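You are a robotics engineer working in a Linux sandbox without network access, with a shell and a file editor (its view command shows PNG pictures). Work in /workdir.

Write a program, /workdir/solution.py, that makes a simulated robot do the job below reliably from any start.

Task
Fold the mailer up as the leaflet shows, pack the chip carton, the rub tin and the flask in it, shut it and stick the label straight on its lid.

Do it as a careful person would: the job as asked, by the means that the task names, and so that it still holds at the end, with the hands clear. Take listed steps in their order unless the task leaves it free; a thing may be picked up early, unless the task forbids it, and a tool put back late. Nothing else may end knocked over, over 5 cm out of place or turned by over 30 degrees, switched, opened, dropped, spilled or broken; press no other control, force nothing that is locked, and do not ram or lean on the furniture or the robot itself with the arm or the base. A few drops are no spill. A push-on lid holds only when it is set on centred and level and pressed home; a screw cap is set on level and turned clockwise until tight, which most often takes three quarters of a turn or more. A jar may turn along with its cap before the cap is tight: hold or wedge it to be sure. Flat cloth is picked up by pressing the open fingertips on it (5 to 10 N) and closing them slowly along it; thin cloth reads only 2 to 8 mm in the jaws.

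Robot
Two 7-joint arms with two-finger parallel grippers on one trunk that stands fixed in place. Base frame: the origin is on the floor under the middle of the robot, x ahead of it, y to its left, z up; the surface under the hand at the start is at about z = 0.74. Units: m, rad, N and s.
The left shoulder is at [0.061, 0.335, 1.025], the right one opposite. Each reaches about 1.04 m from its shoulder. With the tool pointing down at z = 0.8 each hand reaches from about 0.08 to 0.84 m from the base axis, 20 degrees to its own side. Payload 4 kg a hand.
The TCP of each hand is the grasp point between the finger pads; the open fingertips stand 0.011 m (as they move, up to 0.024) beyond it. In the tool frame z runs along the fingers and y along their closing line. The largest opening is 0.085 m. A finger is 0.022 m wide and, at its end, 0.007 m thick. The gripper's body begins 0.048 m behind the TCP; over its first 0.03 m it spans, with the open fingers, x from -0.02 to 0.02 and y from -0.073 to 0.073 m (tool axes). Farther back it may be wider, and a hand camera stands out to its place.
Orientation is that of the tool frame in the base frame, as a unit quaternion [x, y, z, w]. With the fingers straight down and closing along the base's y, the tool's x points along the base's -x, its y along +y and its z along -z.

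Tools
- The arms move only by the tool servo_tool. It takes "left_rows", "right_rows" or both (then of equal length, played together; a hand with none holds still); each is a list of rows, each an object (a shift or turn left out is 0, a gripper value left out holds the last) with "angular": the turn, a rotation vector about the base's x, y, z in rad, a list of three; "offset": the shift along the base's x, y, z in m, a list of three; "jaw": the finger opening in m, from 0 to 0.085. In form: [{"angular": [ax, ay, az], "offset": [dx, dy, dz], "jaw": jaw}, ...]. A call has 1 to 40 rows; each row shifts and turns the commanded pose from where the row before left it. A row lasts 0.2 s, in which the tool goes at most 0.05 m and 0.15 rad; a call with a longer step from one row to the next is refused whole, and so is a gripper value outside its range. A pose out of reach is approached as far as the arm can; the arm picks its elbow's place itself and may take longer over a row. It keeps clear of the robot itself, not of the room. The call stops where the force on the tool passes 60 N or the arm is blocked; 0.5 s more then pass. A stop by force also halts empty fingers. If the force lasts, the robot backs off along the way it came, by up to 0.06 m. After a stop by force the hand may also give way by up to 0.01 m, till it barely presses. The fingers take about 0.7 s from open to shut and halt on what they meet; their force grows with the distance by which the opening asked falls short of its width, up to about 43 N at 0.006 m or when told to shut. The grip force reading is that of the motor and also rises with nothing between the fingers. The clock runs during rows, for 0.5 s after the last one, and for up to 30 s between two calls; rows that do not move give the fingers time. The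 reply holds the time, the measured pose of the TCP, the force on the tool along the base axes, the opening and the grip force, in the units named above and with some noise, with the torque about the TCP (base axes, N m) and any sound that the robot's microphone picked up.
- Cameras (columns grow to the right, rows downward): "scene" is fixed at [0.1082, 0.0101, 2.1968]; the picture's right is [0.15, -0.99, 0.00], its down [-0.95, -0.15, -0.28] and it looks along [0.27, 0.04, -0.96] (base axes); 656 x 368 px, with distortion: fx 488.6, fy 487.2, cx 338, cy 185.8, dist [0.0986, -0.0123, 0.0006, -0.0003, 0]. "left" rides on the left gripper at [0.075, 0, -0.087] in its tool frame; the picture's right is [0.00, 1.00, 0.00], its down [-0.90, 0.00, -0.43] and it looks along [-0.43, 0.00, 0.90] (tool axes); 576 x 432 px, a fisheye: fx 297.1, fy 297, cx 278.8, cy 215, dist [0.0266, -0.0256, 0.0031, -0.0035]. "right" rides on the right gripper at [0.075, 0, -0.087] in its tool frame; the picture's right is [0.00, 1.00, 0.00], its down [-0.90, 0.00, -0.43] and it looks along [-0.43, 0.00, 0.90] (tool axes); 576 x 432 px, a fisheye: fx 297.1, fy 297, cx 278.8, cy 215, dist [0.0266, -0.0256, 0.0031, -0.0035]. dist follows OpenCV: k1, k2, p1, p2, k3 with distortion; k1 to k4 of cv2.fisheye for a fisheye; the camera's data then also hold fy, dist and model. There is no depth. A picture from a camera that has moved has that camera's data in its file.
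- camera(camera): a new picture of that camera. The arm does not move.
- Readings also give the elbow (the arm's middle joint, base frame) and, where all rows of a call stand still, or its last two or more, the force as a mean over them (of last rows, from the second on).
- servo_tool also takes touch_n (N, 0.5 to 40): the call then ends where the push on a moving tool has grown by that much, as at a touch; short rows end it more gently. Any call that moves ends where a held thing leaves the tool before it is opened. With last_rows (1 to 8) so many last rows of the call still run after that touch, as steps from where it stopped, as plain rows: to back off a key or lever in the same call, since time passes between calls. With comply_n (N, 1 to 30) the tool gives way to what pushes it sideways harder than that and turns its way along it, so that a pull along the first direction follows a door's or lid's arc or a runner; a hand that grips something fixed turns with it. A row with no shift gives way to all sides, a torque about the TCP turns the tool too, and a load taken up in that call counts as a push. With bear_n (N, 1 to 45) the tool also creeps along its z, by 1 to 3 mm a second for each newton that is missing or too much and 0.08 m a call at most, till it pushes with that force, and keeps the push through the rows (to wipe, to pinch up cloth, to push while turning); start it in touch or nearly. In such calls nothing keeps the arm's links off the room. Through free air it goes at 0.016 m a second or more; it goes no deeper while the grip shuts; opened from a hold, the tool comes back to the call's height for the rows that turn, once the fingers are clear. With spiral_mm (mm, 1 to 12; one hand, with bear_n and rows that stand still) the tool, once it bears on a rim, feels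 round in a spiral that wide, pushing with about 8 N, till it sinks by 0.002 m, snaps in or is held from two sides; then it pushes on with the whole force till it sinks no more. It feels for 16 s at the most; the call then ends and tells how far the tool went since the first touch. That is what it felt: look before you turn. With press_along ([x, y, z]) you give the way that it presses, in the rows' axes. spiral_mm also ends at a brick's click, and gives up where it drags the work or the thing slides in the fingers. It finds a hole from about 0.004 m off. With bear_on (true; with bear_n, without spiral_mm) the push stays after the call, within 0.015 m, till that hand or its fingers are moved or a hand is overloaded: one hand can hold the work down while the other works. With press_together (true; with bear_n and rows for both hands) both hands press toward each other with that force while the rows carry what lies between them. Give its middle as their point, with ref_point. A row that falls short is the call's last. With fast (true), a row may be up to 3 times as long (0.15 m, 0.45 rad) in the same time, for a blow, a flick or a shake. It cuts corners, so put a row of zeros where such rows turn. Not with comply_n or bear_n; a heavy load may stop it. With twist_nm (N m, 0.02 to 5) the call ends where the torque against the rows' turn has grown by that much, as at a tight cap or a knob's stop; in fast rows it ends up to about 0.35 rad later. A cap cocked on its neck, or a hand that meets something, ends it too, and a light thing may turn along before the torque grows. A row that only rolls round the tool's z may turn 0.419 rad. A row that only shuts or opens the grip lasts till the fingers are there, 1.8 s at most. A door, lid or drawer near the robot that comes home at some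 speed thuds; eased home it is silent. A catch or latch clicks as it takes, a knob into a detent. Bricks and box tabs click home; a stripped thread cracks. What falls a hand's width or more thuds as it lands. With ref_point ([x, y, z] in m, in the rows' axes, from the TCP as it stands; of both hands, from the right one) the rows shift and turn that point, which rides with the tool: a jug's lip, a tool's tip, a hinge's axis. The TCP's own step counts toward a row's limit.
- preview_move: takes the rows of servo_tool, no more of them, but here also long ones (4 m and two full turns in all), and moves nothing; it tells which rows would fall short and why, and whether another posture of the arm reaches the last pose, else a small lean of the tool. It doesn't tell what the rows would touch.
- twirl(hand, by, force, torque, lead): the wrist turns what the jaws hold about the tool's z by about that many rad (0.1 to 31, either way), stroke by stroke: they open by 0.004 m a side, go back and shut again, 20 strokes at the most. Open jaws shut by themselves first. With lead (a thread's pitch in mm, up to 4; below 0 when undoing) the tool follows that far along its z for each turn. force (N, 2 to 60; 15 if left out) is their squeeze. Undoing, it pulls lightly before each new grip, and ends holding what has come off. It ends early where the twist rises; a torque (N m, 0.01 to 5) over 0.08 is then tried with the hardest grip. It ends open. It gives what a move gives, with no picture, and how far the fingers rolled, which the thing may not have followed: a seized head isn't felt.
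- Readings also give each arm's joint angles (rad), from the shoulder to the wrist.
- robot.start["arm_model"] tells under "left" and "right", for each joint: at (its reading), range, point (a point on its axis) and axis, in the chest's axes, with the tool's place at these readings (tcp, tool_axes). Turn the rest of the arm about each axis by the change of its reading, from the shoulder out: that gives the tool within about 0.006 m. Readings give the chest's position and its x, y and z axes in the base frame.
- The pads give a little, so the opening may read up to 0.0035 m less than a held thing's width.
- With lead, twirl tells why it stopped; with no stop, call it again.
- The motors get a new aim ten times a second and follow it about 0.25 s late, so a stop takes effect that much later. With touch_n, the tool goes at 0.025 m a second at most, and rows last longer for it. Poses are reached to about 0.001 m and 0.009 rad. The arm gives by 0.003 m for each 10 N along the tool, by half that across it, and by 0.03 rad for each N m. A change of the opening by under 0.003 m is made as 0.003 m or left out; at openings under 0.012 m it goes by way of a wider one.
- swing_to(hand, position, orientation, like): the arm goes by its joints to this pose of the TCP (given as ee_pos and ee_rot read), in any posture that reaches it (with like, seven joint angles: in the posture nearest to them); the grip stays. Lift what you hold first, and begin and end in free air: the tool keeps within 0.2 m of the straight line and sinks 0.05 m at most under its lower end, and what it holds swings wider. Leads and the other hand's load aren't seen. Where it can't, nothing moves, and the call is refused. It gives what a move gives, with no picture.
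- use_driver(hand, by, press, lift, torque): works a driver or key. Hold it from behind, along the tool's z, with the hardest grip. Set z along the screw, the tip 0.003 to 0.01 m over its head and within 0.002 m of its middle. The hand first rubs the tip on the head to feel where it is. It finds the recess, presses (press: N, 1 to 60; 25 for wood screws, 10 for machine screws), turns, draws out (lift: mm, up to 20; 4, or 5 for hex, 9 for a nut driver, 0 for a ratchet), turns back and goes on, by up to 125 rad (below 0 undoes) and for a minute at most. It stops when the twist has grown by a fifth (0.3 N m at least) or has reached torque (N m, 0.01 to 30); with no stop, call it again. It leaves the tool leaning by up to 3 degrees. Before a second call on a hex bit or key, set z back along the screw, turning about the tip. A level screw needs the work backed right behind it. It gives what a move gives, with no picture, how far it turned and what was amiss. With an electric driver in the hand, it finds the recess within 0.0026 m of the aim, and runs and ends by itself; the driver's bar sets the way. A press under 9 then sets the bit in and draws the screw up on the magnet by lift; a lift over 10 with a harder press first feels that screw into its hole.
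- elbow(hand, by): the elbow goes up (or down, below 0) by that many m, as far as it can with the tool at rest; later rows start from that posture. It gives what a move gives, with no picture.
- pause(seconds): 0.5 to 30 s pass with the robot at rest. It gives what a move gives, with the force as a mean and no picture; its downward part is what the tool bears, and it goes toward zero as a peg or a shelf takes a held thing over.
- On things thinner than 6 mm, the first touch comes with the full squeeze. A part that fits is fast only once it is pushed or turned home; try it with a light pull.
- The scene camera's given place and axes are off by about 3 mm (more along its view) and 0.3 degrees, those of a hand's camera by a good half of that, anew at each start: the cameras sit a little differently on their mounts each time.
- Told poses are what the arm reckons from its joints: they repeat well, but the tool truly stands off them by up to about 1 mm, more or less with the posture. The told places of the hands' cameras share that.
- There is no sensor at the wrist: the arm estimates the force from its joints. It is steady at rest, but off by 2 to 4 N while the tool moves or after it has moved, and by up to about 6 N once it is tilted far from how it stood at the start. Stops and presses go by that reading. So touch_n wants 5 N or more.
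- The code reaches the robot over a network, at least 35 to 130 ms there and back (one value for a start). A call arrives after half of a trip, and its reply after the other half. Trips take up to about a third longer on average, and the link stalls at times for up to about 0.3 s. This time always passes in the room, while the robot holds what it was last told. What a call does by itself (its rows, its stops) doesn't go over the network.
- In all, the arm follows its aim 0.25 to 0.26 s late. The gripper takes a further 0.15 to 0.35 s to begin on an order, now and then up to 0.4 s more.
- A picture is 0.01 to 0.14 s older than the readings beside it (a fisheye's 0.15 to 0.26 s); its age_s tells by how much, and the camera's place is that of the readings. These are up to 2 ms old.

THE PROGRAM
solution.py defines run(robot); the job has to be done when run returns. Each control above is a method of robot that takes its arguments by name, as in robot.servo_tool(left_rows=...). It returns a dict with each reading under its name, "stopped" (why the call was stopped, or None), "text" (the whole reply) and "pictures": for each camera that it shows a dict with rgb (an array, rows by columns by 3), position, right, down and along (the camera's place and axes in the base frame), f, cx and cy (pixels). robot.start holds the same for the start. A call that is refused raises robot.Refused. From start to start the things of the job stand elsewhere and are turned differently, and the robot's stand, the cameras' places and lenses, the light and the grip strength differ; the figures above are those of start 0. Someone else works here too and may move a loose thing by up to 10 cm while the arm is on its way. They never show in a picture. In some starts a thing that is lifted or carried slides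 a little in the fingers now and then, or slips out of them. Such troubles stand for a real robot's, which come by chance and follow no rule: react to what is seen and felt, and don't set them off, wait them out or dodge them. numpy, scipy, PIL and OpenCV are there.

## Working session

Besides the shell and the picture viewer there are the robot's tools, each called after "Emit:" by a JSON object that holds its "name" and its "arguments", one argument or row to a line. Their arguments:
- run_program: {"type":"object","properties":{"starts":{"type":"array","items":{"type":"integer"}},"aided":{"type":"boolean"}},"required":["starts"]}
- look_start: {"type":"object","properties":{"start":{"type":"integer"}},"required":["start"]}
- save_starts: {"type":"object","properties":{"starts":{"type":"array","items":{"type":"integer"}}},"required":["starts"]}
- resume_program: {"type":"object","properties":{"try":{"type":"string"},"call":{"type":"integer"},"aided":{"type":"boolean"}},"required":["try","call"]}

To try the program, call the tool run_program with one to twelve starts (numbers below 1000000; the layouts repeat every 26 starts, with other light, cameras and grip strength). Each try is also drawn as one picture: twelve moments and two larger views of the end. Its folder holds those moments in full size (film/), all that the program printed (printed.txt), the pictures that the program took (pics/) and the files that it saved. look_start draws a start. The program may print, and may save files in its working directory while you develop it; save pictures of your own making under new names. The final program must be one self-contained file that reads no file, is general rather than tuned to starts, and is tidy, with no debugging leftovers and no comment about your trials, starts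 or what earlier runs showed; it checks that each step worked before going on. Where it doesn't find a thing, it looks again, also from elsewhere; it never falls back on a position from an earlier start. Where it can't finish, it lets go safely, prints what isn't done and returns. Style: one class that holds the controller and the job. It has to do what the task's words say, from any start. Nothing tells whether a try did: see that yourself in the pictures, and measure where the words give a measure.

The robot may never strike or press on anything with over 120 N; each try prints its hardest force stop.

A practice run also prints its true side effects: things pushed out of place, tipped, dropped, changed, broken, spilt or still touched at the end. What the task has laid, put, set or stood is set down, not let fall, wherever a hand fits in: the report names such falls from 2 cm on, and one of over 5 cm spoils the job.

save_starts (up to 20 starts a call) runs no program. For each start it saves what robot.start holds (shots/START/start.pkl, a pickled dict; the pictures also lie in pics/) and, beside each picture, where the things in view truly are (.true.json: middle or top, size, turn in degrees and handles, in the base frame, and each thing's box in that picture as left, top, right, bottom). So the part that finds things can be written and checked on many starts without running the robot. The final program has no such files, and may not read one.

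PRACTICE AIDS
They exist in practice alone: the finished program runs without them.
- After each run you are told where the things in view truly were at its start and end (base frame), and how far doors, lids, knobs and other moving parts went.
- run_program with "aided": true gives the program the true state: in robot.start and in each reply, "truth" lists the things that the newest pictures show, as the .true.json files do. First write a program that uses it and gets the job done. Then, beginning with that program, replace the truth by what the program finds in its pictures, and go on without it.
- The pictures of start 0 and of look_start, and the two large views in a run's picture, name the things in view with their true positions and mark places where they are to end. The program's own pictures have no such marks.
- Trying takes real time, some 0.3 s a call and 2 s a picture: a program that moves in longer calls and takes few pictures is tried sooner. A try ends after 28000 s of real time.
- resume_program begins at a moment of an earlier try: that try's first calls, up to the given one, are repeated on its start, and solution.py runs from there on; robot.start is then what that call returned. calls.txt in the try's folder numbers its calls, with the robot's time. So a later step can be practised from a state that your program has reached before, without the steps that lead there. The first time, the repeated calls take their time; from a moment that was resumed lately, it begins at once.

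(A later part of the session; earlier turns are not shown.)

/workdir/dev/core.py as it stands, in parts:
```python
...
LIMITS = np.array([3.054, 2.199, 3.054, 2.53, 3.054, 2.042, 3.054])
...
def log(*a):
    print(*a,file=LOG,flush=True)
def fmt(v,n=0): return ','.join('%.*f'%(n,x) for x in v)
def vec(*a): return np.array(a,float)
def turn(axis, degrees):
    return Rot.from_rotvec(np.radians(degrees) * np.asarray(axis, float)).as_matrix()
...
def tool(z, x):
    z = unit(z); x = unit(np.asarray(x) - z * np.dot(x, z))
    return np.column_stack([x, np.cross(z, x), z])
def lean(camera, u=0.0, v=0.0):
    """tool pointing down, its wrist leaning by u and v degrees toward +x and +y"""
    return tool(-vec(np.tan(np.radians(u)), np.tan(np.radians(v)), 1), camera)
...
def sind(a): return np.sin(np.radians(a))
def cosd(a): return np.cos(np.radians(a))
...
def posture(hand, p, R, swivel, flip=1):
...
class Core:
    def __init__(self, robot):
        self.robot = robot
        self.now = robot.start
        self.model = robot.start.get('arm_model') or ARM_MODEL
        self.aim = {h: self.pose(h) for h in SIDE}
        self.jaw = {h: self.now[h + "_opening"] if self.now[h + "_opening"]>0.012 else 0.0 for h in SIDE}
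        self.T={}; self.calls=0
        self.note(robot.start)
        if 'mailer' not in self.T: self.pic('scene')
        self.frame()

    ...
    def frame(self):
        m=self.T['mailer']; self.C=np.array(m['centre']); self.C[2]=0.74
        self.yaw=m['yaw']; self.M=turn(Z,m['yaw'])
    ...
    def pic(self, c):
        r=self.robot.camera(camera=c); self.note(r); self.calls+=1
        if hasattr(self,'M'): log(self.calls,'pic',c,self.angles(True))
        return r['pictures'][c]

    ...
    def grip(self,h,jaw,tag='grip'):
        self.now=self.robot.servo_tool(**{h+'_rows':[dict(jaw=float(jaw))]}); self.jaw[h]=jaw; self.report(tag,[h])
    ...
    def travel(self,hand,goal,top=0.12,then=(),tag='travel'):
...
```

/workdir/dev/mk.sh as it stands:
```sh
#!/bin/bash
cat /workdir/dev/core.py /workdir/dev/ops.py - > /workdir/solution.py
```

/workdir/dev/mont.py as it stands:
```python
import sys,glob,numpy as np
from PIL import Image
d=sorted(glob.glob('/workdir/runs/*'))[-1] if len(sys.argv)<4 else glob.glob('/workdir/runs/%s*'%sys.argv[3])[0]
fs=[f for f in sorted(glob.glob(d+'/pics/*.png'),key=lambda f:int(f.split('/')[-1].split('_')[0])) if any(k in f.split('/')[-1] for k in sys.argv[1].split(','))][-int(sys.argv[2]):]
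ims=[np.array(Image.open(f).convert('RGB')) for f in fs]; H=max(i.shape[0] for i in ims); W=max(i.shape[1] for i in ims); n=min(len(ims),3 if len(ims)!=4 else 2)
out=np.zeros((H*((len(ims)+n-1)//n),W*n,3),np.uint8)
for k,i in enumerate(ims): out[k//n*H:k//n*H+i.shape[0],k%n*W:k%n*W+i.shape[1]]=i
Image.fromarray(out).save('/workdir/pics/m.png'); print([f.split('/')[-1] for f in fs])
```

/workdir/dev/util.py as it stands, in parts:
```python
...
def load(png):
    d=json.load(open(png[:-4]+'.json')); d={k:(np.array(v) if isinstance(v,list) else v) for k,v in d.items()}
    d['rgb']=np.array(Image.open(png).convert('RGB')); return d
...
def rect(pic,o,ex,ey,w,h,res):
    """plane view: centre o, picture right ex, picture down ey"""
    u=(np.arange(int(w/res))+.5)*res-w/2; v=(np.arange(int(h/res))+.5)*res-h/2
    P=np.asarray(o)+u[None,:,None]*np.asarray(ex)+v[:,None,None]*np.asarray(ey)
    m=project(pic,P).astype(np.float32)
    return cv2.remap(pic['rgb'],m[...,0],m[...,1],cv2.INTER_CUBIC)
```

View /workdir/runs/047_start17/film.png

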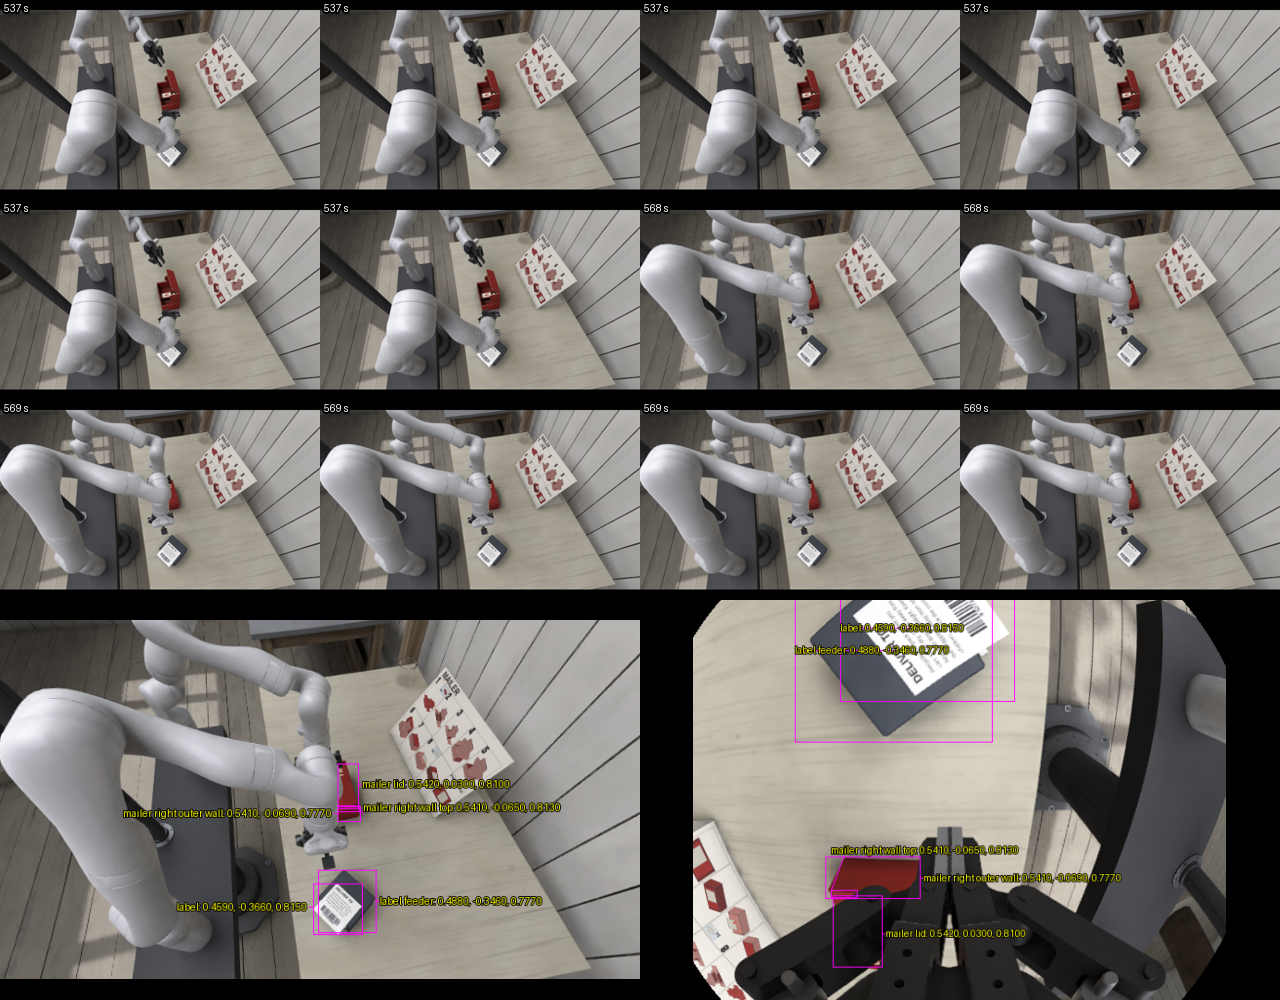

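View /workdir/pics/m.png

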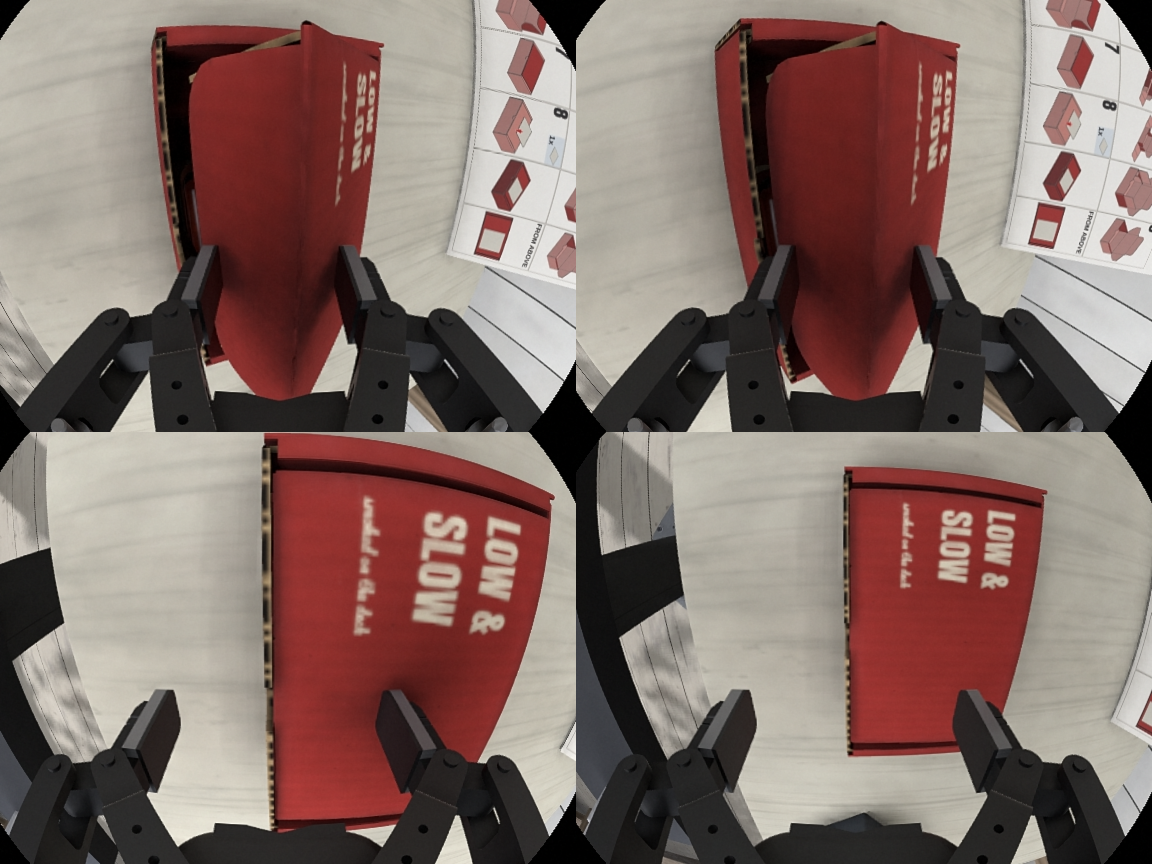

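```bash
cd /workdir && tail -1 runs/047_start17/calls.txt; cat dev/util.py; python - <<'E'
import json,numpy as np
for s in range(26):
    T={}
    for c in ['scene','left','right']:
        for t in json.load(open(f'shots/{s}/pics/000_{c}.true.json'))['things']: T[t['name']]=t
    f=lambda n:'%s(%.2f,%.2f,%d)'%(n[:4],*T[n]['centre'][:2],T[n]['yaw']) if n in T else '-'
    print(s,*[f(n) for n in ('mailer','label','chip carton','rub tin','flask')])
print(T['label'])
E
dev/mk.sh <<'E'
def run(robot):
    c=Core(robot); c.pic('scene'); c.pic('right'); c.frame()
    c.travel('left',(vec(-0.25,-0.1,0.2),lean(-X),0.0),0.15)
    t=c.T['label']; log(t); c.C=vec(*t['centre'][:2],0.74); c.yaw=t['yaw']; c.M=turn(Z,c.yaw)
    c.travel('right',(vec(0,0.03,0.13),lean(-Y),0.085),0.15); c.pic('right')
    c.travel('right',(vec(0.11,-0.03,0.085),lean(Z+X,75,0),0.03),0.15); c.pic('right')
E
```

```text
264 568.6 s camera
import numpy as np, cv2, json, pickle
from PIL import Image
def load(png):
    d=json.load(open(png[:-4]+'.json')); d={k:(np.array(v) if isinstance(v,list) else v) for k,v in d.items()}
    d['rgb']=np.array(Image.open(png).convert('RGB')); return d
def project(pic,P):
    P=np.asarray(P,float); Q=P-pic['position']
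    x,y,z=Q@pic['right'],Q@pic['down'],Q@pic['along']
    k=pic.get('dist',np.zeros(5))
    if pic.get('model')=='fisheye':
        r=np.hypot(x,y)+1e-12; t=np.arctan2(r,z); t2=t*t
        s=t*(1+t2*(k[0]+t2*(k[1]+t2*(k[2]+t2*k[3]))))/r
        u,v=x*s,y*s
    else:
        a,b=x/z,y/z; r2=a*a+b*b; s=1+r2*(k[0]+r2*(k[1]+r2*k[4]))
        u=a*s+2*k[2]*a*b+k[3]*(r2+2*a*a); v=b*s+k[2]*(r2+2*b*b)+2*k[3]*a*b
    return np.stack([pic['f']*u+pic['cx'],pic.get('fy',pic['f'])*v+pic['cy']],-1)
def rect(pic,o,ex,ey,w,h,res):
    """plane view: centre o, picture right ex, picture down ey"""
    u=(np.arange(int(w/res))+.5)*res-w/2; v=(np.arange(int(h/res))+.5)*res-h/2
    P=np.asarray(o)+u[None,:,None]*np.asarray(ex)+v[:,None,None]*np.asarray(ey)
    m=project(pic,P).astype(np.float32)
    return cv2.remap(pic['rgb'],m[...,0],m[...,1],cv2.INTER_CUBIC)
0 mail(0.41,0.14,-90) labe(0.42,-0.30,-84) chip(0.70,0.33,56) rub (0.43,0.47,-138) flas(0.62,0.47,126)
1 mail(0.51,0.05,-96) labe(0.66,-0.30,-97) chip(0.75,0.39,-63) rub (0.57,0.40,-135) flas(0.80,0.21,166)
2 mail(0.51,-0.01,-83) labe(0.49,-0.42,-92) chip(0.72,0.25,-122) rub (0.48,0.43,-77) flas(0.70,0.36,19)
3 mail(0.42,-0.05,-80) labe(0.61,-0.38,-88) chip(0.42,0.34,123) rub (0.75,0.34,-72) flas(0.73,0.15,161)
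4 mail(0.53,-0.06,-130) labe(0.41,-0.37,-86) chip(0.70,0.25,-51) rub (0.40,0.31,2) flas(0.58,0.30,-66)
5 mail(0.51,-0.05,46) labe(0.42,-0.42,-98) chip(0.78,0.16,-125) rub (0.47,0.28,-110) flas(0.59,0.24,76)
6 mail(0.46,0.07,-79) labe(0.49,-0.36,-103) chip(0.50,0.45,164) rub (0.38,0.44,38) flas(0.57,0.34,-32)
7 mail(0.44,-0.17,-111) labe(0.66,-0.43,-125) chip(0.55,0.31,117) rub (0.45,0.13,119) flas(0.62,0.15,-140)
8 mail(0.51,0.03,-93) labe(0.46,-0.29,-82) chip(0.44,0.45,-140) rub (0.57,0.51,16) flas(0.68,0.24,16)
9 mail(0.37,0.01,-92) labe(0.37,-0.33,-89) chip(0.38,0.42,-9) rub (0.53,0.40,166) flas(0.63,0.23,-114)
10 mail(0.45,0.07,-116) labe(0.50,-0.27,-84) chip(0.51,0.46,92) rub (0.40,0.47,129) flas(0.61,0.44,-115)
11 mail(0.46,0.02,-74) labe(0.53,-0.29,-117) chip(0.46,0.54,4) rub (0.33,0.31,-78) flas(0.62,0.29,23)
12 mail(0.52,-0.12,128) labe(0.42,-0.48,-79) chip(0.41,0.21,55) rub (0.29,0.16,93) flas(0.60,0.18,173)
13 mail(0.58,-0.17,-143) labe(0.51,-0.50,-94) chip(0.50,0.14,32) rub (0.53,0.39,26) flas(0.66,0.15,97)
14 mail(0.51,0.01,-101) labe(0.66,-0.26,-75) chip(0.51,0.43,-110) rub (0.70,0.43,-172) flas(0.67,0.29,-45)
15 mail(0.64,0.08,91) labe(0.47,-0.41,-75) chip(0.54,0.40,175) rub (0.46,0.30,111) flas(0.79,0.34,-11)
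16 mail(0.45,-0.05,-55) labe(0.43,-0.35,-121) chip(0.42,0.41,-88) rub (0.31,0.23,13) flas(0.48,0.28,155)
17 mail(0.43,0.03,-86) labe(0.46,-0.36,-58) chip(0.53,0.37,33) rub (0.61,0.51,135) flas(0.70,0.33,78)
18 mail(0.49,-0.01,-154) labe(0.44,-0.36,-82) chip(0.57,0.26,-34) rub (0.36,0.38,68) flas(0.70,0.24,133)
19 mail(0.51,-0.18,64) labe(0.34,-0.49,-77) chip(0.42,0.21,-95) rub (0.33,0.29,-93) flas(0.53,0.32,84)
20 mail(0.53,0.12,-11) labe(0.55,-0.20,-91) chip(0.37,0.47,-160) rub (0.36,0.32,67) flas(0.53,0.55,104)
21 mail(0.42,0.03,-102) labe(0.62,-0.31,-125) chip(0.75,0.31,159) rub (0.49,0.40,150) flas(0.63,0.22,173)
22 mail(0.43,0.08,-69) labe(0.62,-0.29,-129) chip(0.47,0.40,-160) rub (0.36,0.53,-98) flas(0.65,0.38,-18)
23 mail(0.70,0.05,93) labe(0.57,-0.37,-78) chip(0.47,0.30,-174) rub (0.42,0.18,-128) flas(0.61,0.38,97)
24 mail(0.60,0.06,-169) labe(0.66,-0.36,-66) chip(0.76,0.30,3) rub (0.43,0.41,-94) flas(0.55,0.31,123)
25 mail(0.51,-0.01,-115) labe(0.66,-0.40,-60) chip(0.76,0.33,36) rub (0.51,0.25,-140) flas(0.73,0.18,92)
{'name': 'label', 'centre': [0.664, -0.4, 0.815], 'size': [0.092, 0.096, 0.0], 'yaw': -60.0, 'tilt': 0, 'foot_top_z': [0.814, 0.816], 'box': [68, 229, 142, 310]}
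```

Emit:
{"name": "resume_program", "arguments": {
  "try": "047_start17",
  "call": 264,
  "aided": true
}}

```text
start 17: the program crashed; ended at 582 s after 6 calls; force stops 0; side effects: none; picture: runs/048_start17/film.png
truly, at the start (base frame, m): mailer middle [0.435, 0.029, 0.741], turned -86.0 degrees; chip carton middle [0.531, 0.374, 0.748], turned 33.0 degrees; mailer inside top [0.439, 0.03, 0.743], turned -86.0 degrees; rub tin middle [0.609, 0.51, 0.748], turned 135.0 degrees; flask middle [0.698, 0.334, 0.748], turned 78.0 degrees; label middle [0.462, -0.363, 0.815], turned -58.0 degrees; mailer left inner wall middle [0.419, 0.24, 0.741], turned to 0.0 degrees (shut 90.0, open 0.0); mailer left wall top middle [0.421, 0.202, 0.741], turned to 0.0 degrees (shut 90.0, open 0.0); mailer left outer wall middle [0.424, 0.163, 0.741], turned to -0.0 degrees (shut 90.0, open 0.0); mailer left back ear middle [0.518, 0.158, 0.741], turned to 0.0 degrees (shut 90.0, open 0.0); mailer right outer wall middle [0.445, -0.104, 0.741], turned to -0.0 degrees (shut 90.0, open 0.0); mailer right wall top middle [0.448, -0.143, 0.741], turned to 0.0 degrees (shut 90.0, open 0.0); mailer right inner wall middle [0.451, -0.181, 0.741], turned to 0.0 degrees (shut 90.0, open 0.0); mailer right back ear middle [0.537, -0.085, 0.741], turned to 0.0 degrees (shut 90.0, open 0.0); mailer left front ear middle [0.333, 0.143, 0.741], turned to -0.0 degrees (shut 90.0, open 0.0); mailer right front ear middle [0.351, -0.099, 0.741], turned to -0.0 degrees (shut 90.0, open 0.0)
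truly, at the end (base frame, m): mailer middle [0.541, 0.03, 0.741], turned -90.0 degrees; chip carton middle [0.538, 0.028, 0.751], turned 0.0 degrees; mailer inside top [0.545, 0.03, 0.743], turned -90.0 degrees; rub tin middle [0.537, 0.028, 0.767], turned -180.0 degrees; flask middle [0.542, 0.028, 0.783], turned 1.0 degrees; label middle [0.459, -0.366, 0.815], turned -55.0 degrees; label feeder middle [0.488, -0.346, 0.777], turned -55.0 degrees; mailer left wall top middle [0.541, 0.125, 0.813], turned to 81.8 degrees (shut 90.0, open 0.0); mailer left outer wall middle [0.541, 0.128, 0.777], turned to 89.7 degrees (shut 90.0, open 0.0); mailer left inner wall middle [0.541, 0.121, 0.779], turned to 97.5 degrees (shut 90.0, open 0.0); mailer left lid wing middle [0.542, 0.112, 0.784], turned to 100.2 degrees (shut 90.0, open 0.0); mailer lid middle [0.542, 0.03, 0.81], turned to 91.1 degrees (shut 90.0, open 0.0); mailer front wall middle [0.482, 0.03, 0.777], turned to 89.3 degrees (shut 90.0, open 0.0); mailer tuck flap middle [0.485, 0.03, 0.776], turned to 88.5 degrees (shut 90.0, open 0.0); mailer back wall middle [0.6, 0.03, 0.777], turned to 91.1 degrees (shut 90.0, open 0.0); mailer right wall top middle [0.541, -0.065, 0.813], turned to 81.8 degrees (shut 90.0, open 0.0)
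truly, parts that move: mailer left inner wall turns from 90 (shut) to 0 (open) degrees: 0 at the start, 0 to 97.5 on the way, 97.5 at the end; mailer left wall top turns from 90 (shut) to 0 (open) degrees: 0 at the start, 0 to 81.8 on the way, 81.8 at the end; mailer left outer wall turns from 90 (shut) to 0 (open) degrees: -0 at the start, -0 to 89.7 on the way, 89.7 at the end; mailer left back ear turns from 90 (shut) to 0 (open) degrees: 0 at the start, 0 to 0 on the way, 0 at the end; mailer right outer wall turns from 90 (shut) to 0 (open) degrees: -0 at the start, -0 to 89.7 on the way, 89.7 at the end; mailer right wall top turns from 90 (shut) to 0 (open) degrees: 0 at the start, 0 to 81.8 on the way, 81.8 at the end; mailer right inner wall turns from 90 (shut) to 0 (open) degrees: 0 at the start, 0 to 97.5 on the way, 97.5 at the end; mailer right back ear turns from 90 (shut) to 0 (open) degrees: 0 at the start, 0 to 0 on the way, 0 at the end
Traceback (most recent call last):
  File "solution.py", line 500, in run
    c.travel('right',(vec(0.11,-0.03,0.085),lean(Z+X,75,0),0.03),0.15); c.pic('right')
    ~~~~~~~~^^^^^^^^^^^^^^^^^^^^^^^^^^^^^^^^^^^^^^^^^^^^^^^^^^^^^^^^^^
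  File "solution.py", line 219, in travel
    self.run(hand,path,tag=tag)
    ~~~~~~~~^^^^^^^^^^^^^^^^^^^
  File "solution.py", line 175, in run
    def run(self,h,path,speed=0.22,tag='',**kw): return self.move({h:path},speed,tag=tag,**kw)
                                                        ~~~~~~~~~^^^^^^^^^^^^^^^^^^^^^^^^^^^^^
  File "solution.py", line 171, in move
    log(*[(h,self.now[h+'_joint angles']) for h in rows]); raise RuntimeError('reach')
                                                           ^^^^^^^^^^^^^^^^^^^^^^^^^^^
RuntimeError: reach
```

```bash
cd /workdir && dev/L; python dev/mont.py right 2
```

```text
/workdir/runs/048_start17
1 pic scene fw=89 lfe=90 llw=100 lwt=82 l=91 rfe=90 riw=98 rlw=100 rwt=82 tf=88
2 pic right fw=89 lfe=90? liw=98 llw=100 lwt=82 l=91 rfe=90 riw=98 rlw=100 rwt=82 tf=88
3 571s travel l(-250,-100,200) e(-0,0,0) F(0,0,-2)  | low=90 row=90
   q 0.6,0.3,0.6,1.8,-0.2,1.1,-1.5 sw-10
{'name': 'label', 'centre': [0.459, -0.366, 0.815], 'size': [0.092, 0.096, 0.0], 'yaw': -55.0, 'tilt': 0, 'foot_top_z': [0.814, 0.816]}
4 574s travel r(1,30,130) e(1,-0,-0) F(-1,0,1) o85  | M(-277,294,0) y-35 t0
   q 0.5,0.6,0.8,1.9,-0.5,0.9,-2.0 sw-23
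5 pic right fw=90 lfe=90? liw=98 llw=100 low=90 lwt=82 l=91 rfe=90 riw=98 rlw=100? row=90 rwt=82 tf=88? M(-277,294,0) y-35 t0
   cost 0.73, via rest 0.79 sw11
6 582s travel r(84,-16,151) e(-29,14,72) F(-2,-2,2) o30  right hand out of reach, approached as far as the arm can: row 29 (row 29: joint 6 at its end (1 is at the shoulder); short by 0.003 m and 0.105 rad) | bw=91 M(-277,294,0) y-35 t0
('right', [-0.73, 1.274, -0.735, 0.735, 0.058, 2.049, 1.203])
['318_right.png', '321_right.png']
```

View /workdir/pics/m.png

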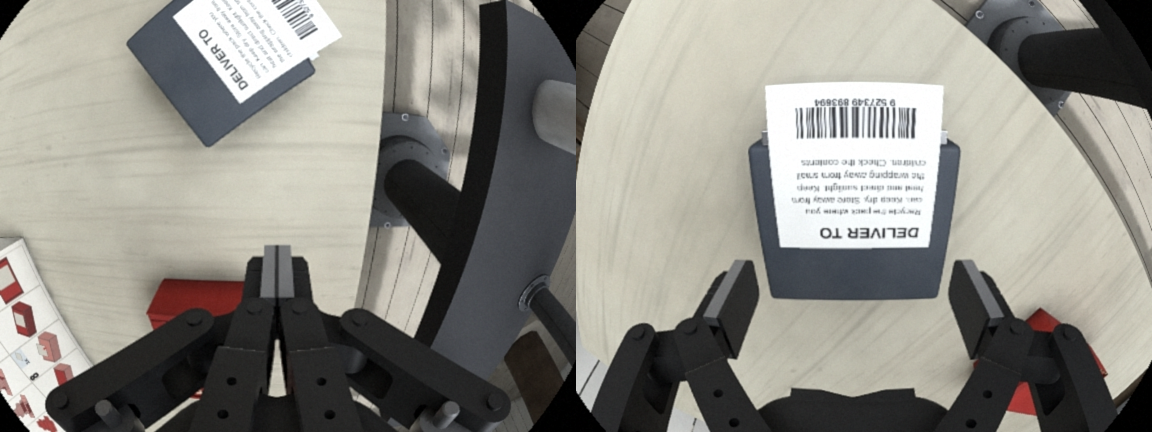

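```bash
cd /workdir && python - <<'E'
import sys; sys.path.insert(0,'dev')
from util import *
p=load('runs/048_start17/pics/321_right.png'); a=np.radians(-55); ex=np.array([np.cos(a),np.sin(a),0]); ey=np.array([np.sin(a),-np.cos(a),0])
im=rect(p,[0.459,-0.366,0.815],ex,ey,0.16,0.2,0.0003)
for k in range(-7,10):
    y=int((0.1+k*0.01)/0.0003); cv2.line(im,(0,y),(20,y),(255,0,0),1); cv2.putText(im,str(-k*10),(22,y+4),0,0.4,(255,0,0),1)
for k in range(-7,8):
    x=int((0.08+k*0.01)/0.0003); cv2.line(im,(x,0),(x,15),(255,0,0),1)
import glob
f=sorted(glob.glob('runs/048_start17/film/*'))
print(f)
Image.fromarray(im).save('pics/m.png')
E
```

```text
['runs/048_start17/film/00_537s.png', 'runs/048_start17/film/01_537s.png', 'runs/048_start17/film/02_568s.png', 'runs/048_start17/film/03_568s.png', 'runs/048_start17/film/04_568s.png', 'runs/048_start17/film/05_569s.png', 'runs/048_start17/film/06_569s.png', 'runs/048_start17/film/07_569s.png', 'runs/048_start17/film/08_569s.png', 'runs/048_start17/film/09_569s.png', 'runs/048_start17/film/10_582s.png', 'runs/048_start17/film/11_582s.png']
```

View /workdir/pics/m.png

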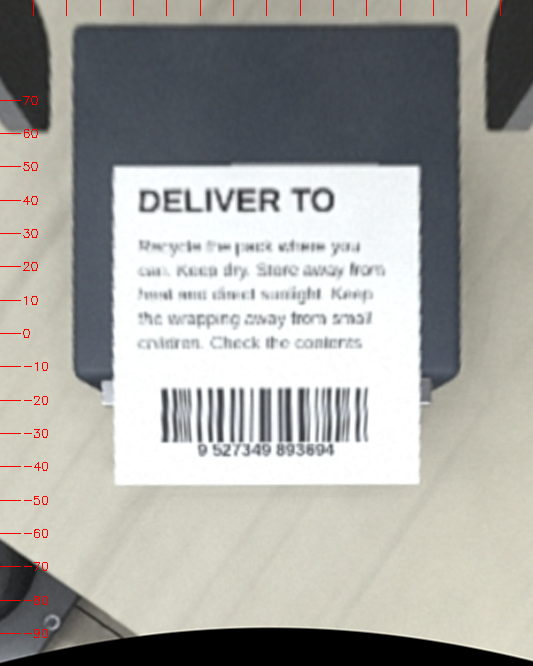

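```bash
cd /workdir && cat > /tmp/lab.py <<'E'
import os,json; os.chdir('/tmp')
exec(open('/workdir/dev/core.py').read())
def margin(h,p,R):
    best=(-1,0,0)
    for sw in range(-20,100,10):
        for flip in (1,-1):
            q=posture(h,p,R,np.radians(sw),flip)
            if q is None: continue
            m=(LIMITS-np.abs(q))[[1,3,5]].min(); m=min(m,q[3]-0.3)
            if m>best[0]: best=(m,sw,flip)
    return best
def grasp(phi,tilt):
    d=vec(-sind(phi),cosd(phi),0); z=d*cosd(tilt)-Z*sind(tilt)
    return vec(0.035*min(1,phi/45),-0.034,0),tool(z,np.cross(Z,d))
PH=(0,15,30,45,60,75,90)
for s in range(26):
    T={}
    for c in ['scene','left','right']:
        for t in json.load(open(f'/workdir/shots/{s}/pics/000_{c}.true.json'))['things']: T[t['name']]=t
    t=T['label']; M=turn(Z,t['yaw']); out=[]
    for phi in PH:
        p,R=grasp(phi,10); p=M@p+t['centre']; R=M@R
        m=min(margin('right',p-R[:,2]*d,R) for d in (0.023,0.06)); out.append('%5.2f/%3d'%m[:2])
    print('%2d'%s,fmt(t['centre'][:2],2),'%4d'%t['yaw'],*out)
for C in ((0.5,0.03),(0.53,0.06),(0.53,0.15),(0.57,0.06),(0.5,0.2)):
  for slope in (20,40):
    out=[]; M=turn(Z,-90)
    for phi in PH:
        p,R=grasp(phi,0); S=turn(X,-slope); p=S@(p-[0,0.048,0])+[0.025,0.05,0.074]; R=S@R; p=M@p+[*C,0.74]; R=M@R
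        out.append('%5.2f/%3d'%margin('right',p-R[:,2]*0.023,R)[:2])
    print(C,slope,*out)
E
python /tmp/lab.py
```

```text
 0 0.42,-0.30  -84 -1.00/  0 -1.00/  0  0.02/ 30  0.27/-20  0.49/-10  0.71/ 20  0.59/ 60
 1 0.66,-0.30  -97  0.06/-20  0.03/ 20  0.18/-10  0.45/  0  0.76/ 20  0.83/ 30  0.61/ 60
 2 0.49,-0.42  -92 -1.00/  0 -0.01/-10  0.27/  0  0.56/ 10  0.82/ 30  0.63/ 60  0.30/ 60
 3 0.61,-0.38  -88 -0.08/ 90  0.11/  0  0.40/ 40  0.72/ 50  0.83/ 40  0.59/ 60  0.13/ 70
 4 0.41,-0.37  -86 -1.00/  0 -0.07/ 10  0.17/ 10  0.42/ 80  0.64/ 10  0.67/ 60  0.42/ 60
 5 0.42,-0.42  -98 -1.00/  0 -0.13/-10  0.11/ 40  0.36/-20  0.59/ 10  0.76/ 50  0.49/ 60
 6 0.49,-0.36 -103 -1.00/  0 -1.00/  0 -0.08/ 10  0.19/ 40  0.43/-10  0.68/ 60  0.74/ 50
 7 0.66,-0.43 -125  0.30/ 10  0.09/  0  0.04/ 10  0.19/-10  0.43/ 20  0.74/ 10  0.86/ 30
 8 0.46,-0.29  -82 -1.00/  0 -1.00/  0  0.08/ 60  0.34/ 40  0.58/ 20  0.78/ 50  0.53/ 60
 9 0.37,-0.33  -89 -1.00/  0 -1.00/  0  0.01/-20  0.23/-10  0.43/-10  0.62/ 10  0.61/ 50
10 0.50,-0.27  -84 -1.00/  0 -1.00/  0  0.05/-20  0.33/ 30  0.58/ 40  0.84/ 30  0.60/ 60
11 0.53,-0.29 -117  0.13/-10 -0.13/ 10 -1.00/  0 -1.00/  0  0.04/-10  0.29/ 20  0.54/ 10
12 0.42,-0.48  -79  0.08/ 60  0.35/-20  0.62/ 10  0.74/ 50  0.45/ 60  0.15/ 60 -0.15/ 50
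13 0.51,-0.50  -94 -0.10/ 70  0.17/-10  0.47/-10  0.78/ 40  0.74/ 50  0.41/ 70  0.00/ 60
14 0.66,-0.26  -75  0.06/ 20  0.24/ 30  0.53/  0  0.89/ 30  0.79/ 40  0.46/ 70 -1.00/  0
15 0.47,-0.41  -75 -0.01/  0  0.26/ 20  0.54/  0  0.83/ 40  0.59/ 60  0.27/ 60 -0.07/ 60
16 0.43,-0.35 -121 -0.04/-20 -1.00/  0 -1.00/  0 -1.00/  0  0.01/ 10  0.22/ 10  0.44/-10
17 0.46,-0.36  -58  0.14/-10  0.41/-10  0.69/ 30  0.68/ 60  0.38/ 60  0.07/ 60 -0.28/ 50
18 0.44,-0.36  -82 -1.00/  0 -0.03/  0  0.22/-20  0.49/-10  0.72/ 20  0.63/ 60  0.35/ 60
19 0.34,-0.49  -77  0.18/-20  0.41/-20  0.66/ 10  0.60/ 60  0.35/ 50  0.11/ 50 -0.10/ 40
20 0.55,-0.20  -91 -0.07/-10 -1.00/  0 -0.10/ 70  0.14/ 20  0.42/-10  0.68/ 30  0.81/ 40
21 0.62,-0.31 -125  0.41/-20  0.12/-20 -0.08/-20 -0.09/ 20  0.09/-10  0.35/ 80  0.64/  0
22 0.62,-0.29 -129  0.54/-10  0.23/-10 -0.02/-20 -0.11/ 90  0.00/-10  0.23/ 80  0.51/ 10
23 0.57,-0.37  -78 -0.06/ 20  0.21/-20  0.52/  0  0.84/ 40  0.74/ 50  0.38/ 70 -0.12/ 60
24 0.66,-0.36  -66  0.32/-10  0.63/ 20  0.89/ 30  0.69/ 50  0.12/ 20 -1.00/  0 -1.00/  0
25 0.66,-0.40  -60  0.51/  0  0.87/ 20  0.78/ 40  0.33/ 80 -1.00/  0 -1.00/  0 -1.00/  0
(0.5, 0.03) 20  0.36/  0  0.09/-20 -0.08/ 40 -0.05/-10  0.14/-10  0.39/  0  0.69/ 20
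(0.5, 0.03) 40  0.44/-20  0.19/-20  0.03/-10  0.04/ 70  0.19/ 10  0.43/ 40  0.70/ 40
(0.53, 0.06) 20  0.48/-20  0.21/-10  0.05/ 30  0.06/-20  0.23/-10  0.48/  0  0.78/ 40
(0.53, 0.06) 40  0.58/ 40  0.32/-10  0.17/ 20  0.16/ 20  0.30/ 40  0.52/  0  0.80/ 40
(0.53, 0.15) 20  0.78/-10  0.48/-10  0.27/-10  0.20/ 40  0.31/ 30  0.52/  0  0.81/ 30
(0.53, 0.15) 40  0.87/-20  0.57/ 10  0.36/ 80  0.29/-20  0.37/-10  0.56/ 10  0.83/ 40
(0.57, 0.06) 20  0.54/  0  0.28/ 40  0.14/-10  0.17/-20  0.35/-10  0.61/ 10  0.84/ 30
(0.57, 0.06) 40  0.65/-20  0.41/ 30  0.27/-10  0.28/ 90  0.42/-20  0.66/ 40  0.88/ 30
(0.5, 0.2) 20  0.94/-10  0.60/  0  0.36/ 40  0.24/ 30  0.30/-20  0.49/  0  0.76/ 40
(0.5, 0.2) 40  1.00/-20  0.67/-10  0.43/-20  0.31/-20  0.36/-10  0.52/  0  0.77/ 20
```

```bash
cd /workdir && cat >> dev/ops.py <<'E'

def label_grip(phi,slope,edge,back=0.0,jaw=0.0,tilt=0.0):
    """pinch on the label's near edge (its middle at edge), the label sloping down away from it"""
    d=vec(-sind(phi),cosd(phi),0); R=tool(d*cosd(tilt)-Z*sind(tilt),np.cross(Z,d)); S=turn(X,-slope)
    tip=vec(np.interp(phi,[20,45,90],[0,0.028,0.028]),0.019-0.011*sind(phi),0)
    return (edge+S@(tip-back*R[:,2]),S@R,jaw)
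def setframe(c,t):
    c.C=vec(*t['centre'][:2],0.74); c.yaw=t['yaw']; c.M=turn(Z,c.yaw)
def take_label(c,phi):
    h='right'; setframe(c,c.T['label']); e=vec(0,-0.048,0.075)
    G=lambda *a,**k: label_grip(phi,*a,**k)
    peel=[G(35*t,e+vec(0,0.014*t*t,0.045*t),tilt=8*(1-t)) for t in np.linspace(0,1,6)]+[G(35,e+vec(0,0.02,0.09))]
    c.travel(h,G(0,e,0.04,0.024,8),0.14,[G(0,e,0,0.024,8)]+peel)
    c.run(h,[G(0,e,0,0.024,8)],0.06); c.pic(h); c.grip(h,0); log(c.T['label'])
    c.run(h,peel[:4],0.03,'peel'); c.pic('scene'); log(c.T['label']); c.run(h,peel[4:],0.03,'peel'); c.pic('scene'); c.pic(h); log(c.T['label'],c.T.get('label feeder'))
E
dev/mk.sh <<'E'
def run(robot):
    c=Core(robot); c.pic('scene'); c.pic('right'); c.frame(); m=dict(c.T['mailer'])
    c.travel('left',(vec(-0.25,-0.1,0.2),lean(-X),0.0),0.15)
    take_label(c,40); setframe(c,m)
    c.travel('right',label_grip(40,35,vec(0.025,-0.03,0.17)),0.17)
    c.travel('left',(vec(-0.1,0.0,0.12),lean(Z,-50,0),0.0),0.15); c.pic('left'); log(c.T['label'])
E
```

```text
(no output)
```

Emit:
{"name": "resume_program", "arguments": {
  "try": "047_start17",
  "call": 264,
  "aided": true
}}

```text
start 17: the program crashed; ended at 569 s after 1 calls; force stops 0; side effects: none; picture: runs/049_start17/film.png
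truly, at the start (base frame, m): mailer middle [0.435, 0.029, 0.741], turned -86.0 degrees; chip carton middle [0.531, 0.374, 0.748], turned 33.0 degrees; mailer inside top [0.439, 0.03, 0.743], turned -86.0 degrees; rub tin middle [0.609, 0.51, 0.748], turned 135.0 degrees; flask middle [0.698, 0.334, 0.748], turned 78.0 degrees; label middle [0.462, -0.363, 0.815], turned -58.0 degrees; mailer left inner wall middle [0.419, 0.24, 0.741], turned to 0.0 degrees (shut 90.0, open 0.0); mailer left wall top middle [0.421, 0.202, 0.741], turned to 0.0 degrees (shut 90.0, open 0.0); mailer left outer wall middle [0.424, 0.163, 0.741], turned to -0.0 degrees (shut 90.0, open 0.0); mailer left back ear middle [0.518, 0.158, 0.741], turned to 0.0 degrees (shut 90.0, open 0.0); mailer right outer wall middle [0.445, -0.104, 0.741], turned to -0.0 degrees (shut 90.0, open 0.0); mailer right wall top middle [0.448, -0.143, 0.741], turned to 0.0 degrees (shut 90.0, open 0.0); mailer right inner wall middle [0.451, -0.181, 0.741], turned to 0.0 degrees (shut 90.0, open 0.0); mailer right back ear middle [0.537, -0.085, 0.741], turned to 0.0 degrees (shut 90.0, open 0.0); mailer left front ear middle [0.333, 0.143, 0.741], turned to -0.0 degrees (shut 90.0, open 0.0); mailer right front ear middle [0.351, -0.099, 0.741], turned to -0.0 degrees (shut 90.0, open 0.0)
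truly, at the end (base frame, m): label middle [0.459, -0.366, 0.815], turned -55.0 degrees; mailer lid middle [0.542, 0.03, 0.81], turned to 91.1 degrees (shut 90.0, open 0.0); mailer front wall middle [0.482, 0.03, 0.777], turned to 89.3 degrees (shut 90.0, open 0.0); mailer tuck flap middle [0.485, 0.03, 0.776], turned to 88.5 degrees (shut 90.0, open 0.0); mailer right wall top middle [0.541, -0.065, 0.813], turned to 81.8 degrees (shut 90.0, open 0.0); mailer left wall top middle [0.541, 0.125, 0.813], turned to 81.8 degrees (shut 90.0, open 0.0); mailer left lid wing middle [0.542, 0.112, 0.784], turned to 100.2 degrees (shut 90.0, open 0.0); mailer left front ear middle [0.508, 0.125, 0.776], turned to 89.5 degrees (shut 90.0, open 0.0); mailer right inner wall middle [0.541, -0.062, 0.779], turned to 97.5 degrees (shut 90.0, open 0.0); mailer left inner wall middle [0.541, 0.121, 0.779], turned to 97.5 degrees (shut 90.0, open 0.0); mailer right outer wall middle [0.541, -0.069, 0.777], turned to 89.7 degrees (shut 90.0, open 0.0); mailer left outer wall middle [0.541, 0.128, 0.777], turned to 89.7 degrees (shut 90.0, open 0.0); mailer back wall middle [0.6, 0.03, 0.777], turned to 91.1 degrees (shut 90.0, open 0.0); label feeder middle [0.488, -0.346, 0.777], turned -55.0 degrees
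truly, parts that move: mailer left inner wall turns from 90 (shut) to 0 (open) degrees: 0 at the start, 0 to 97.5 on the way, 97.5 at the end; mailer left wall top turns from 90 (shut) to 0 (open) degrees: 0 at the start, 0 to 81.8 on the way, 81.8 at the end; mailer left outer wall turns from 90 (shut) to 0 (open) degrees: -0 at the start, -0 to 89.7 on the way, 89.7 at the end; mailer left back ear turns from 90 (shut) to 0 (open) degrees: 0 at the start, 0 to 0 on the way, 0 at the end; mailer right outer wall turns from 90 (shut) to 0 (open) degrees: -0 at the start, -0 to 89.7 on the way, 89.7 at the end; mailer right wall top turns from 90 (shut) to 0 (open) degrees: 0 at the start, 0 to 81.8 on the way, 81.8 at the end; mailer right inner wall turns from 90 (shut) to 0 (open) degrees: 0 at the start, 0 to 97.5 on the way, 97.5 at the end; mailer right back ear turns from 90 (shut) to 0 (open) degrees: 0 at the start, 0 to 0 on the way, 0 at the end
Traceback (most recent call last):
  File "solution.py", line 511, in run
    c=Core(robot); c.pic('scene'); c.pic('right'); c.frame(); m=dict(c.T['mailer'])
  File "solution.py", line 68, in __init__
    self.frame()
    ~~~~~~~~~~^^
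  File "solution.py", line 84, in frame
    m=self.T['mailer']; self.C=np.array(m['centre']); self.C[2]=0.74
      ~~~~~~^^^^^^^^^^
KeyError: 'mailer'
```

```bash
cd /workdir && dev/L; python dev/mont.py right,left 4
```

```text
/workdir/runs/049_start17Traceback (most recent call last):
  File "/workdir/dev/mont.py", line 5, in <module>
    ims=[np.array(Image.open(f).convert('RGB')) for f in fs]; H=max(i.shape[0] for i in ims); W=max(i.shape[1] for i in ims); n=min(len(ims),3 if len(ims)!=4 else 2)
                                                                ~~~^^^^^^^^^^^^^^^^^^^^^^^^^
ValueError: max() iterable argument is empty
```

```bash
cd /workdir && sed -i "s/        if 'mailer' not in self.T: self.pic('scene')/        for cam in ('scene','right','left'):\n            if 'mailer' not in self.T: self.pic(cam)/" dev/core.py && dev/mk.sh <<'E'
def run(robot):
    c=Core(robot); c.pic('scene'); c.pic('right'); c.frame(); m=dict(c.T['mailer'])
    c.travel('left',(vec(-0.25,-0.1,0.2),lean(-X),0.0),0.15)
    take_label(c,40); setframe(c,m)
    c.travel('right',label_grip(40,35,vec(0.025,-0.03,0.17)),0.17)
    c.travel('left',(vec(-0.1,0.0,0.12),lean(Z,-50,0),0.0),0.15); c.pic('left'); log(c.T['label'])
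E
```

```text
(no output)
```

Emit:
{"name": "resume_program", "arguments": {
  "try": "047_start17",
  "call": 264,
  "aided": true
}}

```text
start 17: the program crashed; ended at 569 s after 3 calls; force stops 0; side effects: none; picture: runs/050_start17/film.png
truly, at the start (base frame, m): mailer middle [0.435, 0.029, 0.741], turned -86.0 degrees; chip carton middle [0.531, 0.374, 0.748], turned 33.0 degrees; mailer inside top [0.439, 0.03, 0.743], turned -86.0 degrees; rub tin middle [0.609, 0.51, 0.748], turned 135.0 degrees; flask middle [0.698, 0.334, 0.748], turned 78.0 degrees; label middle [0.462, -0.363, 0.815], turned -58.0 degrees; mailer left inner wall middle [0.419, 0.24, 0.741], turned to 0.0 degrees (shut 90.0, open 0.0); mailer left wall top middle [0.421, 0.202, 0.741], turned to 0.0 degrees (shut 90.0, open 0.0); mailer left outer wall middle [0.424, 0.163, 0.741], turned to -0.0 degrees (shut 90.0, open 0.0); mailer left back ear middle [0.518, 0.158, 0.741], turned to 0.0 degrees (shut 90.0, open 0.0); mailer right outer wall middle [0.445, -0.104, 0.741], turned to -0.0 degrees (shut 90.0, open 0.0); mailer right wall top middle [0.448, -0.143, 0.741], turned to 0.0 degrees (shut 90.0, open 0.0); mailer right inner wall middle [0.451, -0.181, 0.741], turned to 0.0 degrees (shut 90.0, open 0.0); mailer right back ear middle [0.537, -0.085, 0.741], turned to 0.0 degrees (shut 90.0, open 0.0); mailer left front ear middle [0.333, 0.143, 0.741], turned to -0.0 degrees (shut 90.0, open 0.0); mailer right front ear middle [0.351, -0.099, 0.741], turned to -0.0 degrees (shut 90.0, open 0.0)
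truly, at the end (base frame, m): label middle [0.459, -0.366, 0.815], turned -55.0 degrees; mailer lid middle [0.542, 0.03, 0.81], turned to 91.1 degrees (shut 90.0, open 0.0); mailer front wall middle [0.482, 0.03, 0.777], turned to 89.3 degrees (shut 90.0, open 0.0); mailer tuck flap middle [0.485, 0.03, 0.776], turned to 88.5 degrees (shut 90.0, open 0.0); mailer right wall top middle [0.541, -0.065, 0.813], turned to 81.8 degrees (shut 90.0, open 0.0); mailer left wall top middle [0.541, 0.125, 0.813], turned to 81.8 degrees (shut 90.0, open 0.0); mailer left lid wing middle [0.542, 0.112, 0.784], turned to 100.2 degrees (shut 90.0, open 0.0); mailer left front ear middle [0.508, 0.125, 0.776], turned to 89.5 degrees (shut 90.0, open 0.0); mailer right inner wall middle [0.541, -0.062, 0.779], turned to 97.5 degrees (shut 90.0, open 0.0); mailer left inner wall middle [0.541, 0.121, 0.779], turned to 97.5 degrees (shut 90.0, open 0.0); mailer right outer wall middle [0.541, -0.069, 0.777], turned to 89.7 degrees (shut 90.0, open 0.0); mailer left outer wall middle [0.541, 0.128, 0.777], turned to 89.7 degrees (shut 90.0, open 0.0); mailer back wall middle [0.6, 0.03, 0.777], turned to 91.1 degrees (shut 90.0, open 0.0); label feeder middle [0.488, -0.346, 0.777], turned -55.0 degrees
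truly, parts that move: mailer left inner wall turns from 90 (shut) to 0 (open) degrees: 0 at the start, 0 to 97.5 on the way, 97.5 at the end; mailer left wall top turns from 90 (shut) to 0 (open) degrees: 0 at the start, 0 to 81.8 on the way, 81.8 at the end; mailer left outer wall turns from 90 (shut) to 0 (open) degrees: -0 at the start, -0 to 89.7 on the way, 89.7 at the end; mailer left back ear turns from 90 (shut) to 0 (open) degrees: 0 at the start, 0 to 0 on the way, 0 at the end; mailer right outer wall turns from 90 (shut) to 0 (open) degrees: -0 at the start, -0 to 89.7 on the way, 89.7 at the end; mailer right wall top turns from 90 (shut) to 0 (open) degrees: 0 at the start, 0 to 81.8 on the way, 81.8 at the end; mailer right inner wall turns from 90 (shut) to 0 (open) degrees: 0 at the start, 0 to 97.5 on the way, 97.5 at the end; mailer right back ear turns from 90 (shut) to 0 (open) degrees: 0 at the start, 0 to 0 on the way, 0 at the end
Traceback (most recent call last):
  File "solution.py", line 512, in run
    c=Core(robot); c.pic('scene'); c.pic('right'); c.frame(); m=dict(c.T['mailer'])
  File "solution.py", line 69, in __init__
    self.frame()
    ~~~~~~~~~~^^
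  File "solution.py", line 85, in frame
    m=self.T['mailer']; self.C=np.array(m['centre']); self.C[2]=0.74
      ~~~~~~^^^^^^^^^^
KeyError: 'mailer'
```

```bash
cd /workdir && dev/L; python dev/mont.py right,left 4
```

```text
/workdir/runs/050_start17
['319_right.png', '320_left.png']
```

```bash
cd /workdir && python - <<'E'
s=open('dev/core.py').read()
s=s.replace("        for cam in ('scene','right','left'):\n            if 'mailer' not in self.T: self.pic(cam)","        if 'mailer' not in self.T: self.pic('scene')\n        self.T.setdefault('mailer',dict(centre=[0.541,0.03,0.741],yaw=-90,tilt=0))")
open('dev/core.py','w').write(s)
E
dev/mk.sh <<'E'
def run(robot):
    c=Core(robot); c.pic('right'); c.frame(); m=dict(c.T['mailer'])
    c.travel('left',(vec(-0.25,-0.1,0.2),lean(-X),0.0),0.15)
    take_label(c,40); setframe(c,m)
    c.travel('right',label_grip(40,35,vec(0.025,-0.03,0.17)),0.17)
    c.travel('left',(vec(-0.1,0.0,0.12),lean(Z,-50,0),0.0),0.15); c.pic('left'); log(c.T['label'])
E
python dev/dry.py 17; grep -v '^[0-9]' /tmp/log.txt
```

```text
   q -0.5,0.0,-0.7,2.1,0.0,1.0,-1.9 sw2
   cost 1.64, via rest 0.00 sw26
   q -1.4,1.4,-0.7,1.6,-0.4,1.3,-2.3 sw42
{'name': 'label', 'centre': [0.462, -0.363, 0.815], 'size': [0.092, 0.096, 0.0], 'yaw': -58.0, 'tilt': 0, 'foot_top_z': [0.814, 0.816], 'box': [57, 113, 139, 209]}
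{'name': 'label', 'centre': [0.462, -0.363, 0.815], 'size': [0.092, 0.096, 0.0], 'yaw': -58.0, 'tilt': 0, 'foot_top_z': [0.814, 0.816], 'box': [57, 113, 139, 209]}
{'name': 'label', 'centre': [0.462, -0.363, 0.815], 'size': [0.092, 0.096, 0.0], 'yaw': -58.0, 'tilt': 0, 'foot_top_z': [0.814, 0.816], 'box': [57, 113, 139, 209]} None
   cost 0.65, via rest 0.23 sw25
   OVER right [-2.36 -1.25 -1.93  0.17 -2.59 -0.78 -0.49]
   q -0.1,0.9,-0.9,2.7,-0.1,-1.3,1.9 sw43
   q -0.9,1.1,-1.2,2.1,0.3,0.4,1.2 sw58
{'name': 'label', 'centre': [0.462, -0.363, 0.815], 'size': [0.092, 0.096, 0.0], 'yaw': -58.0, 'tilt': 0, 'foot_top_z': [0.814, 0.816], 'box': [57, 113, 139, 209]}
```

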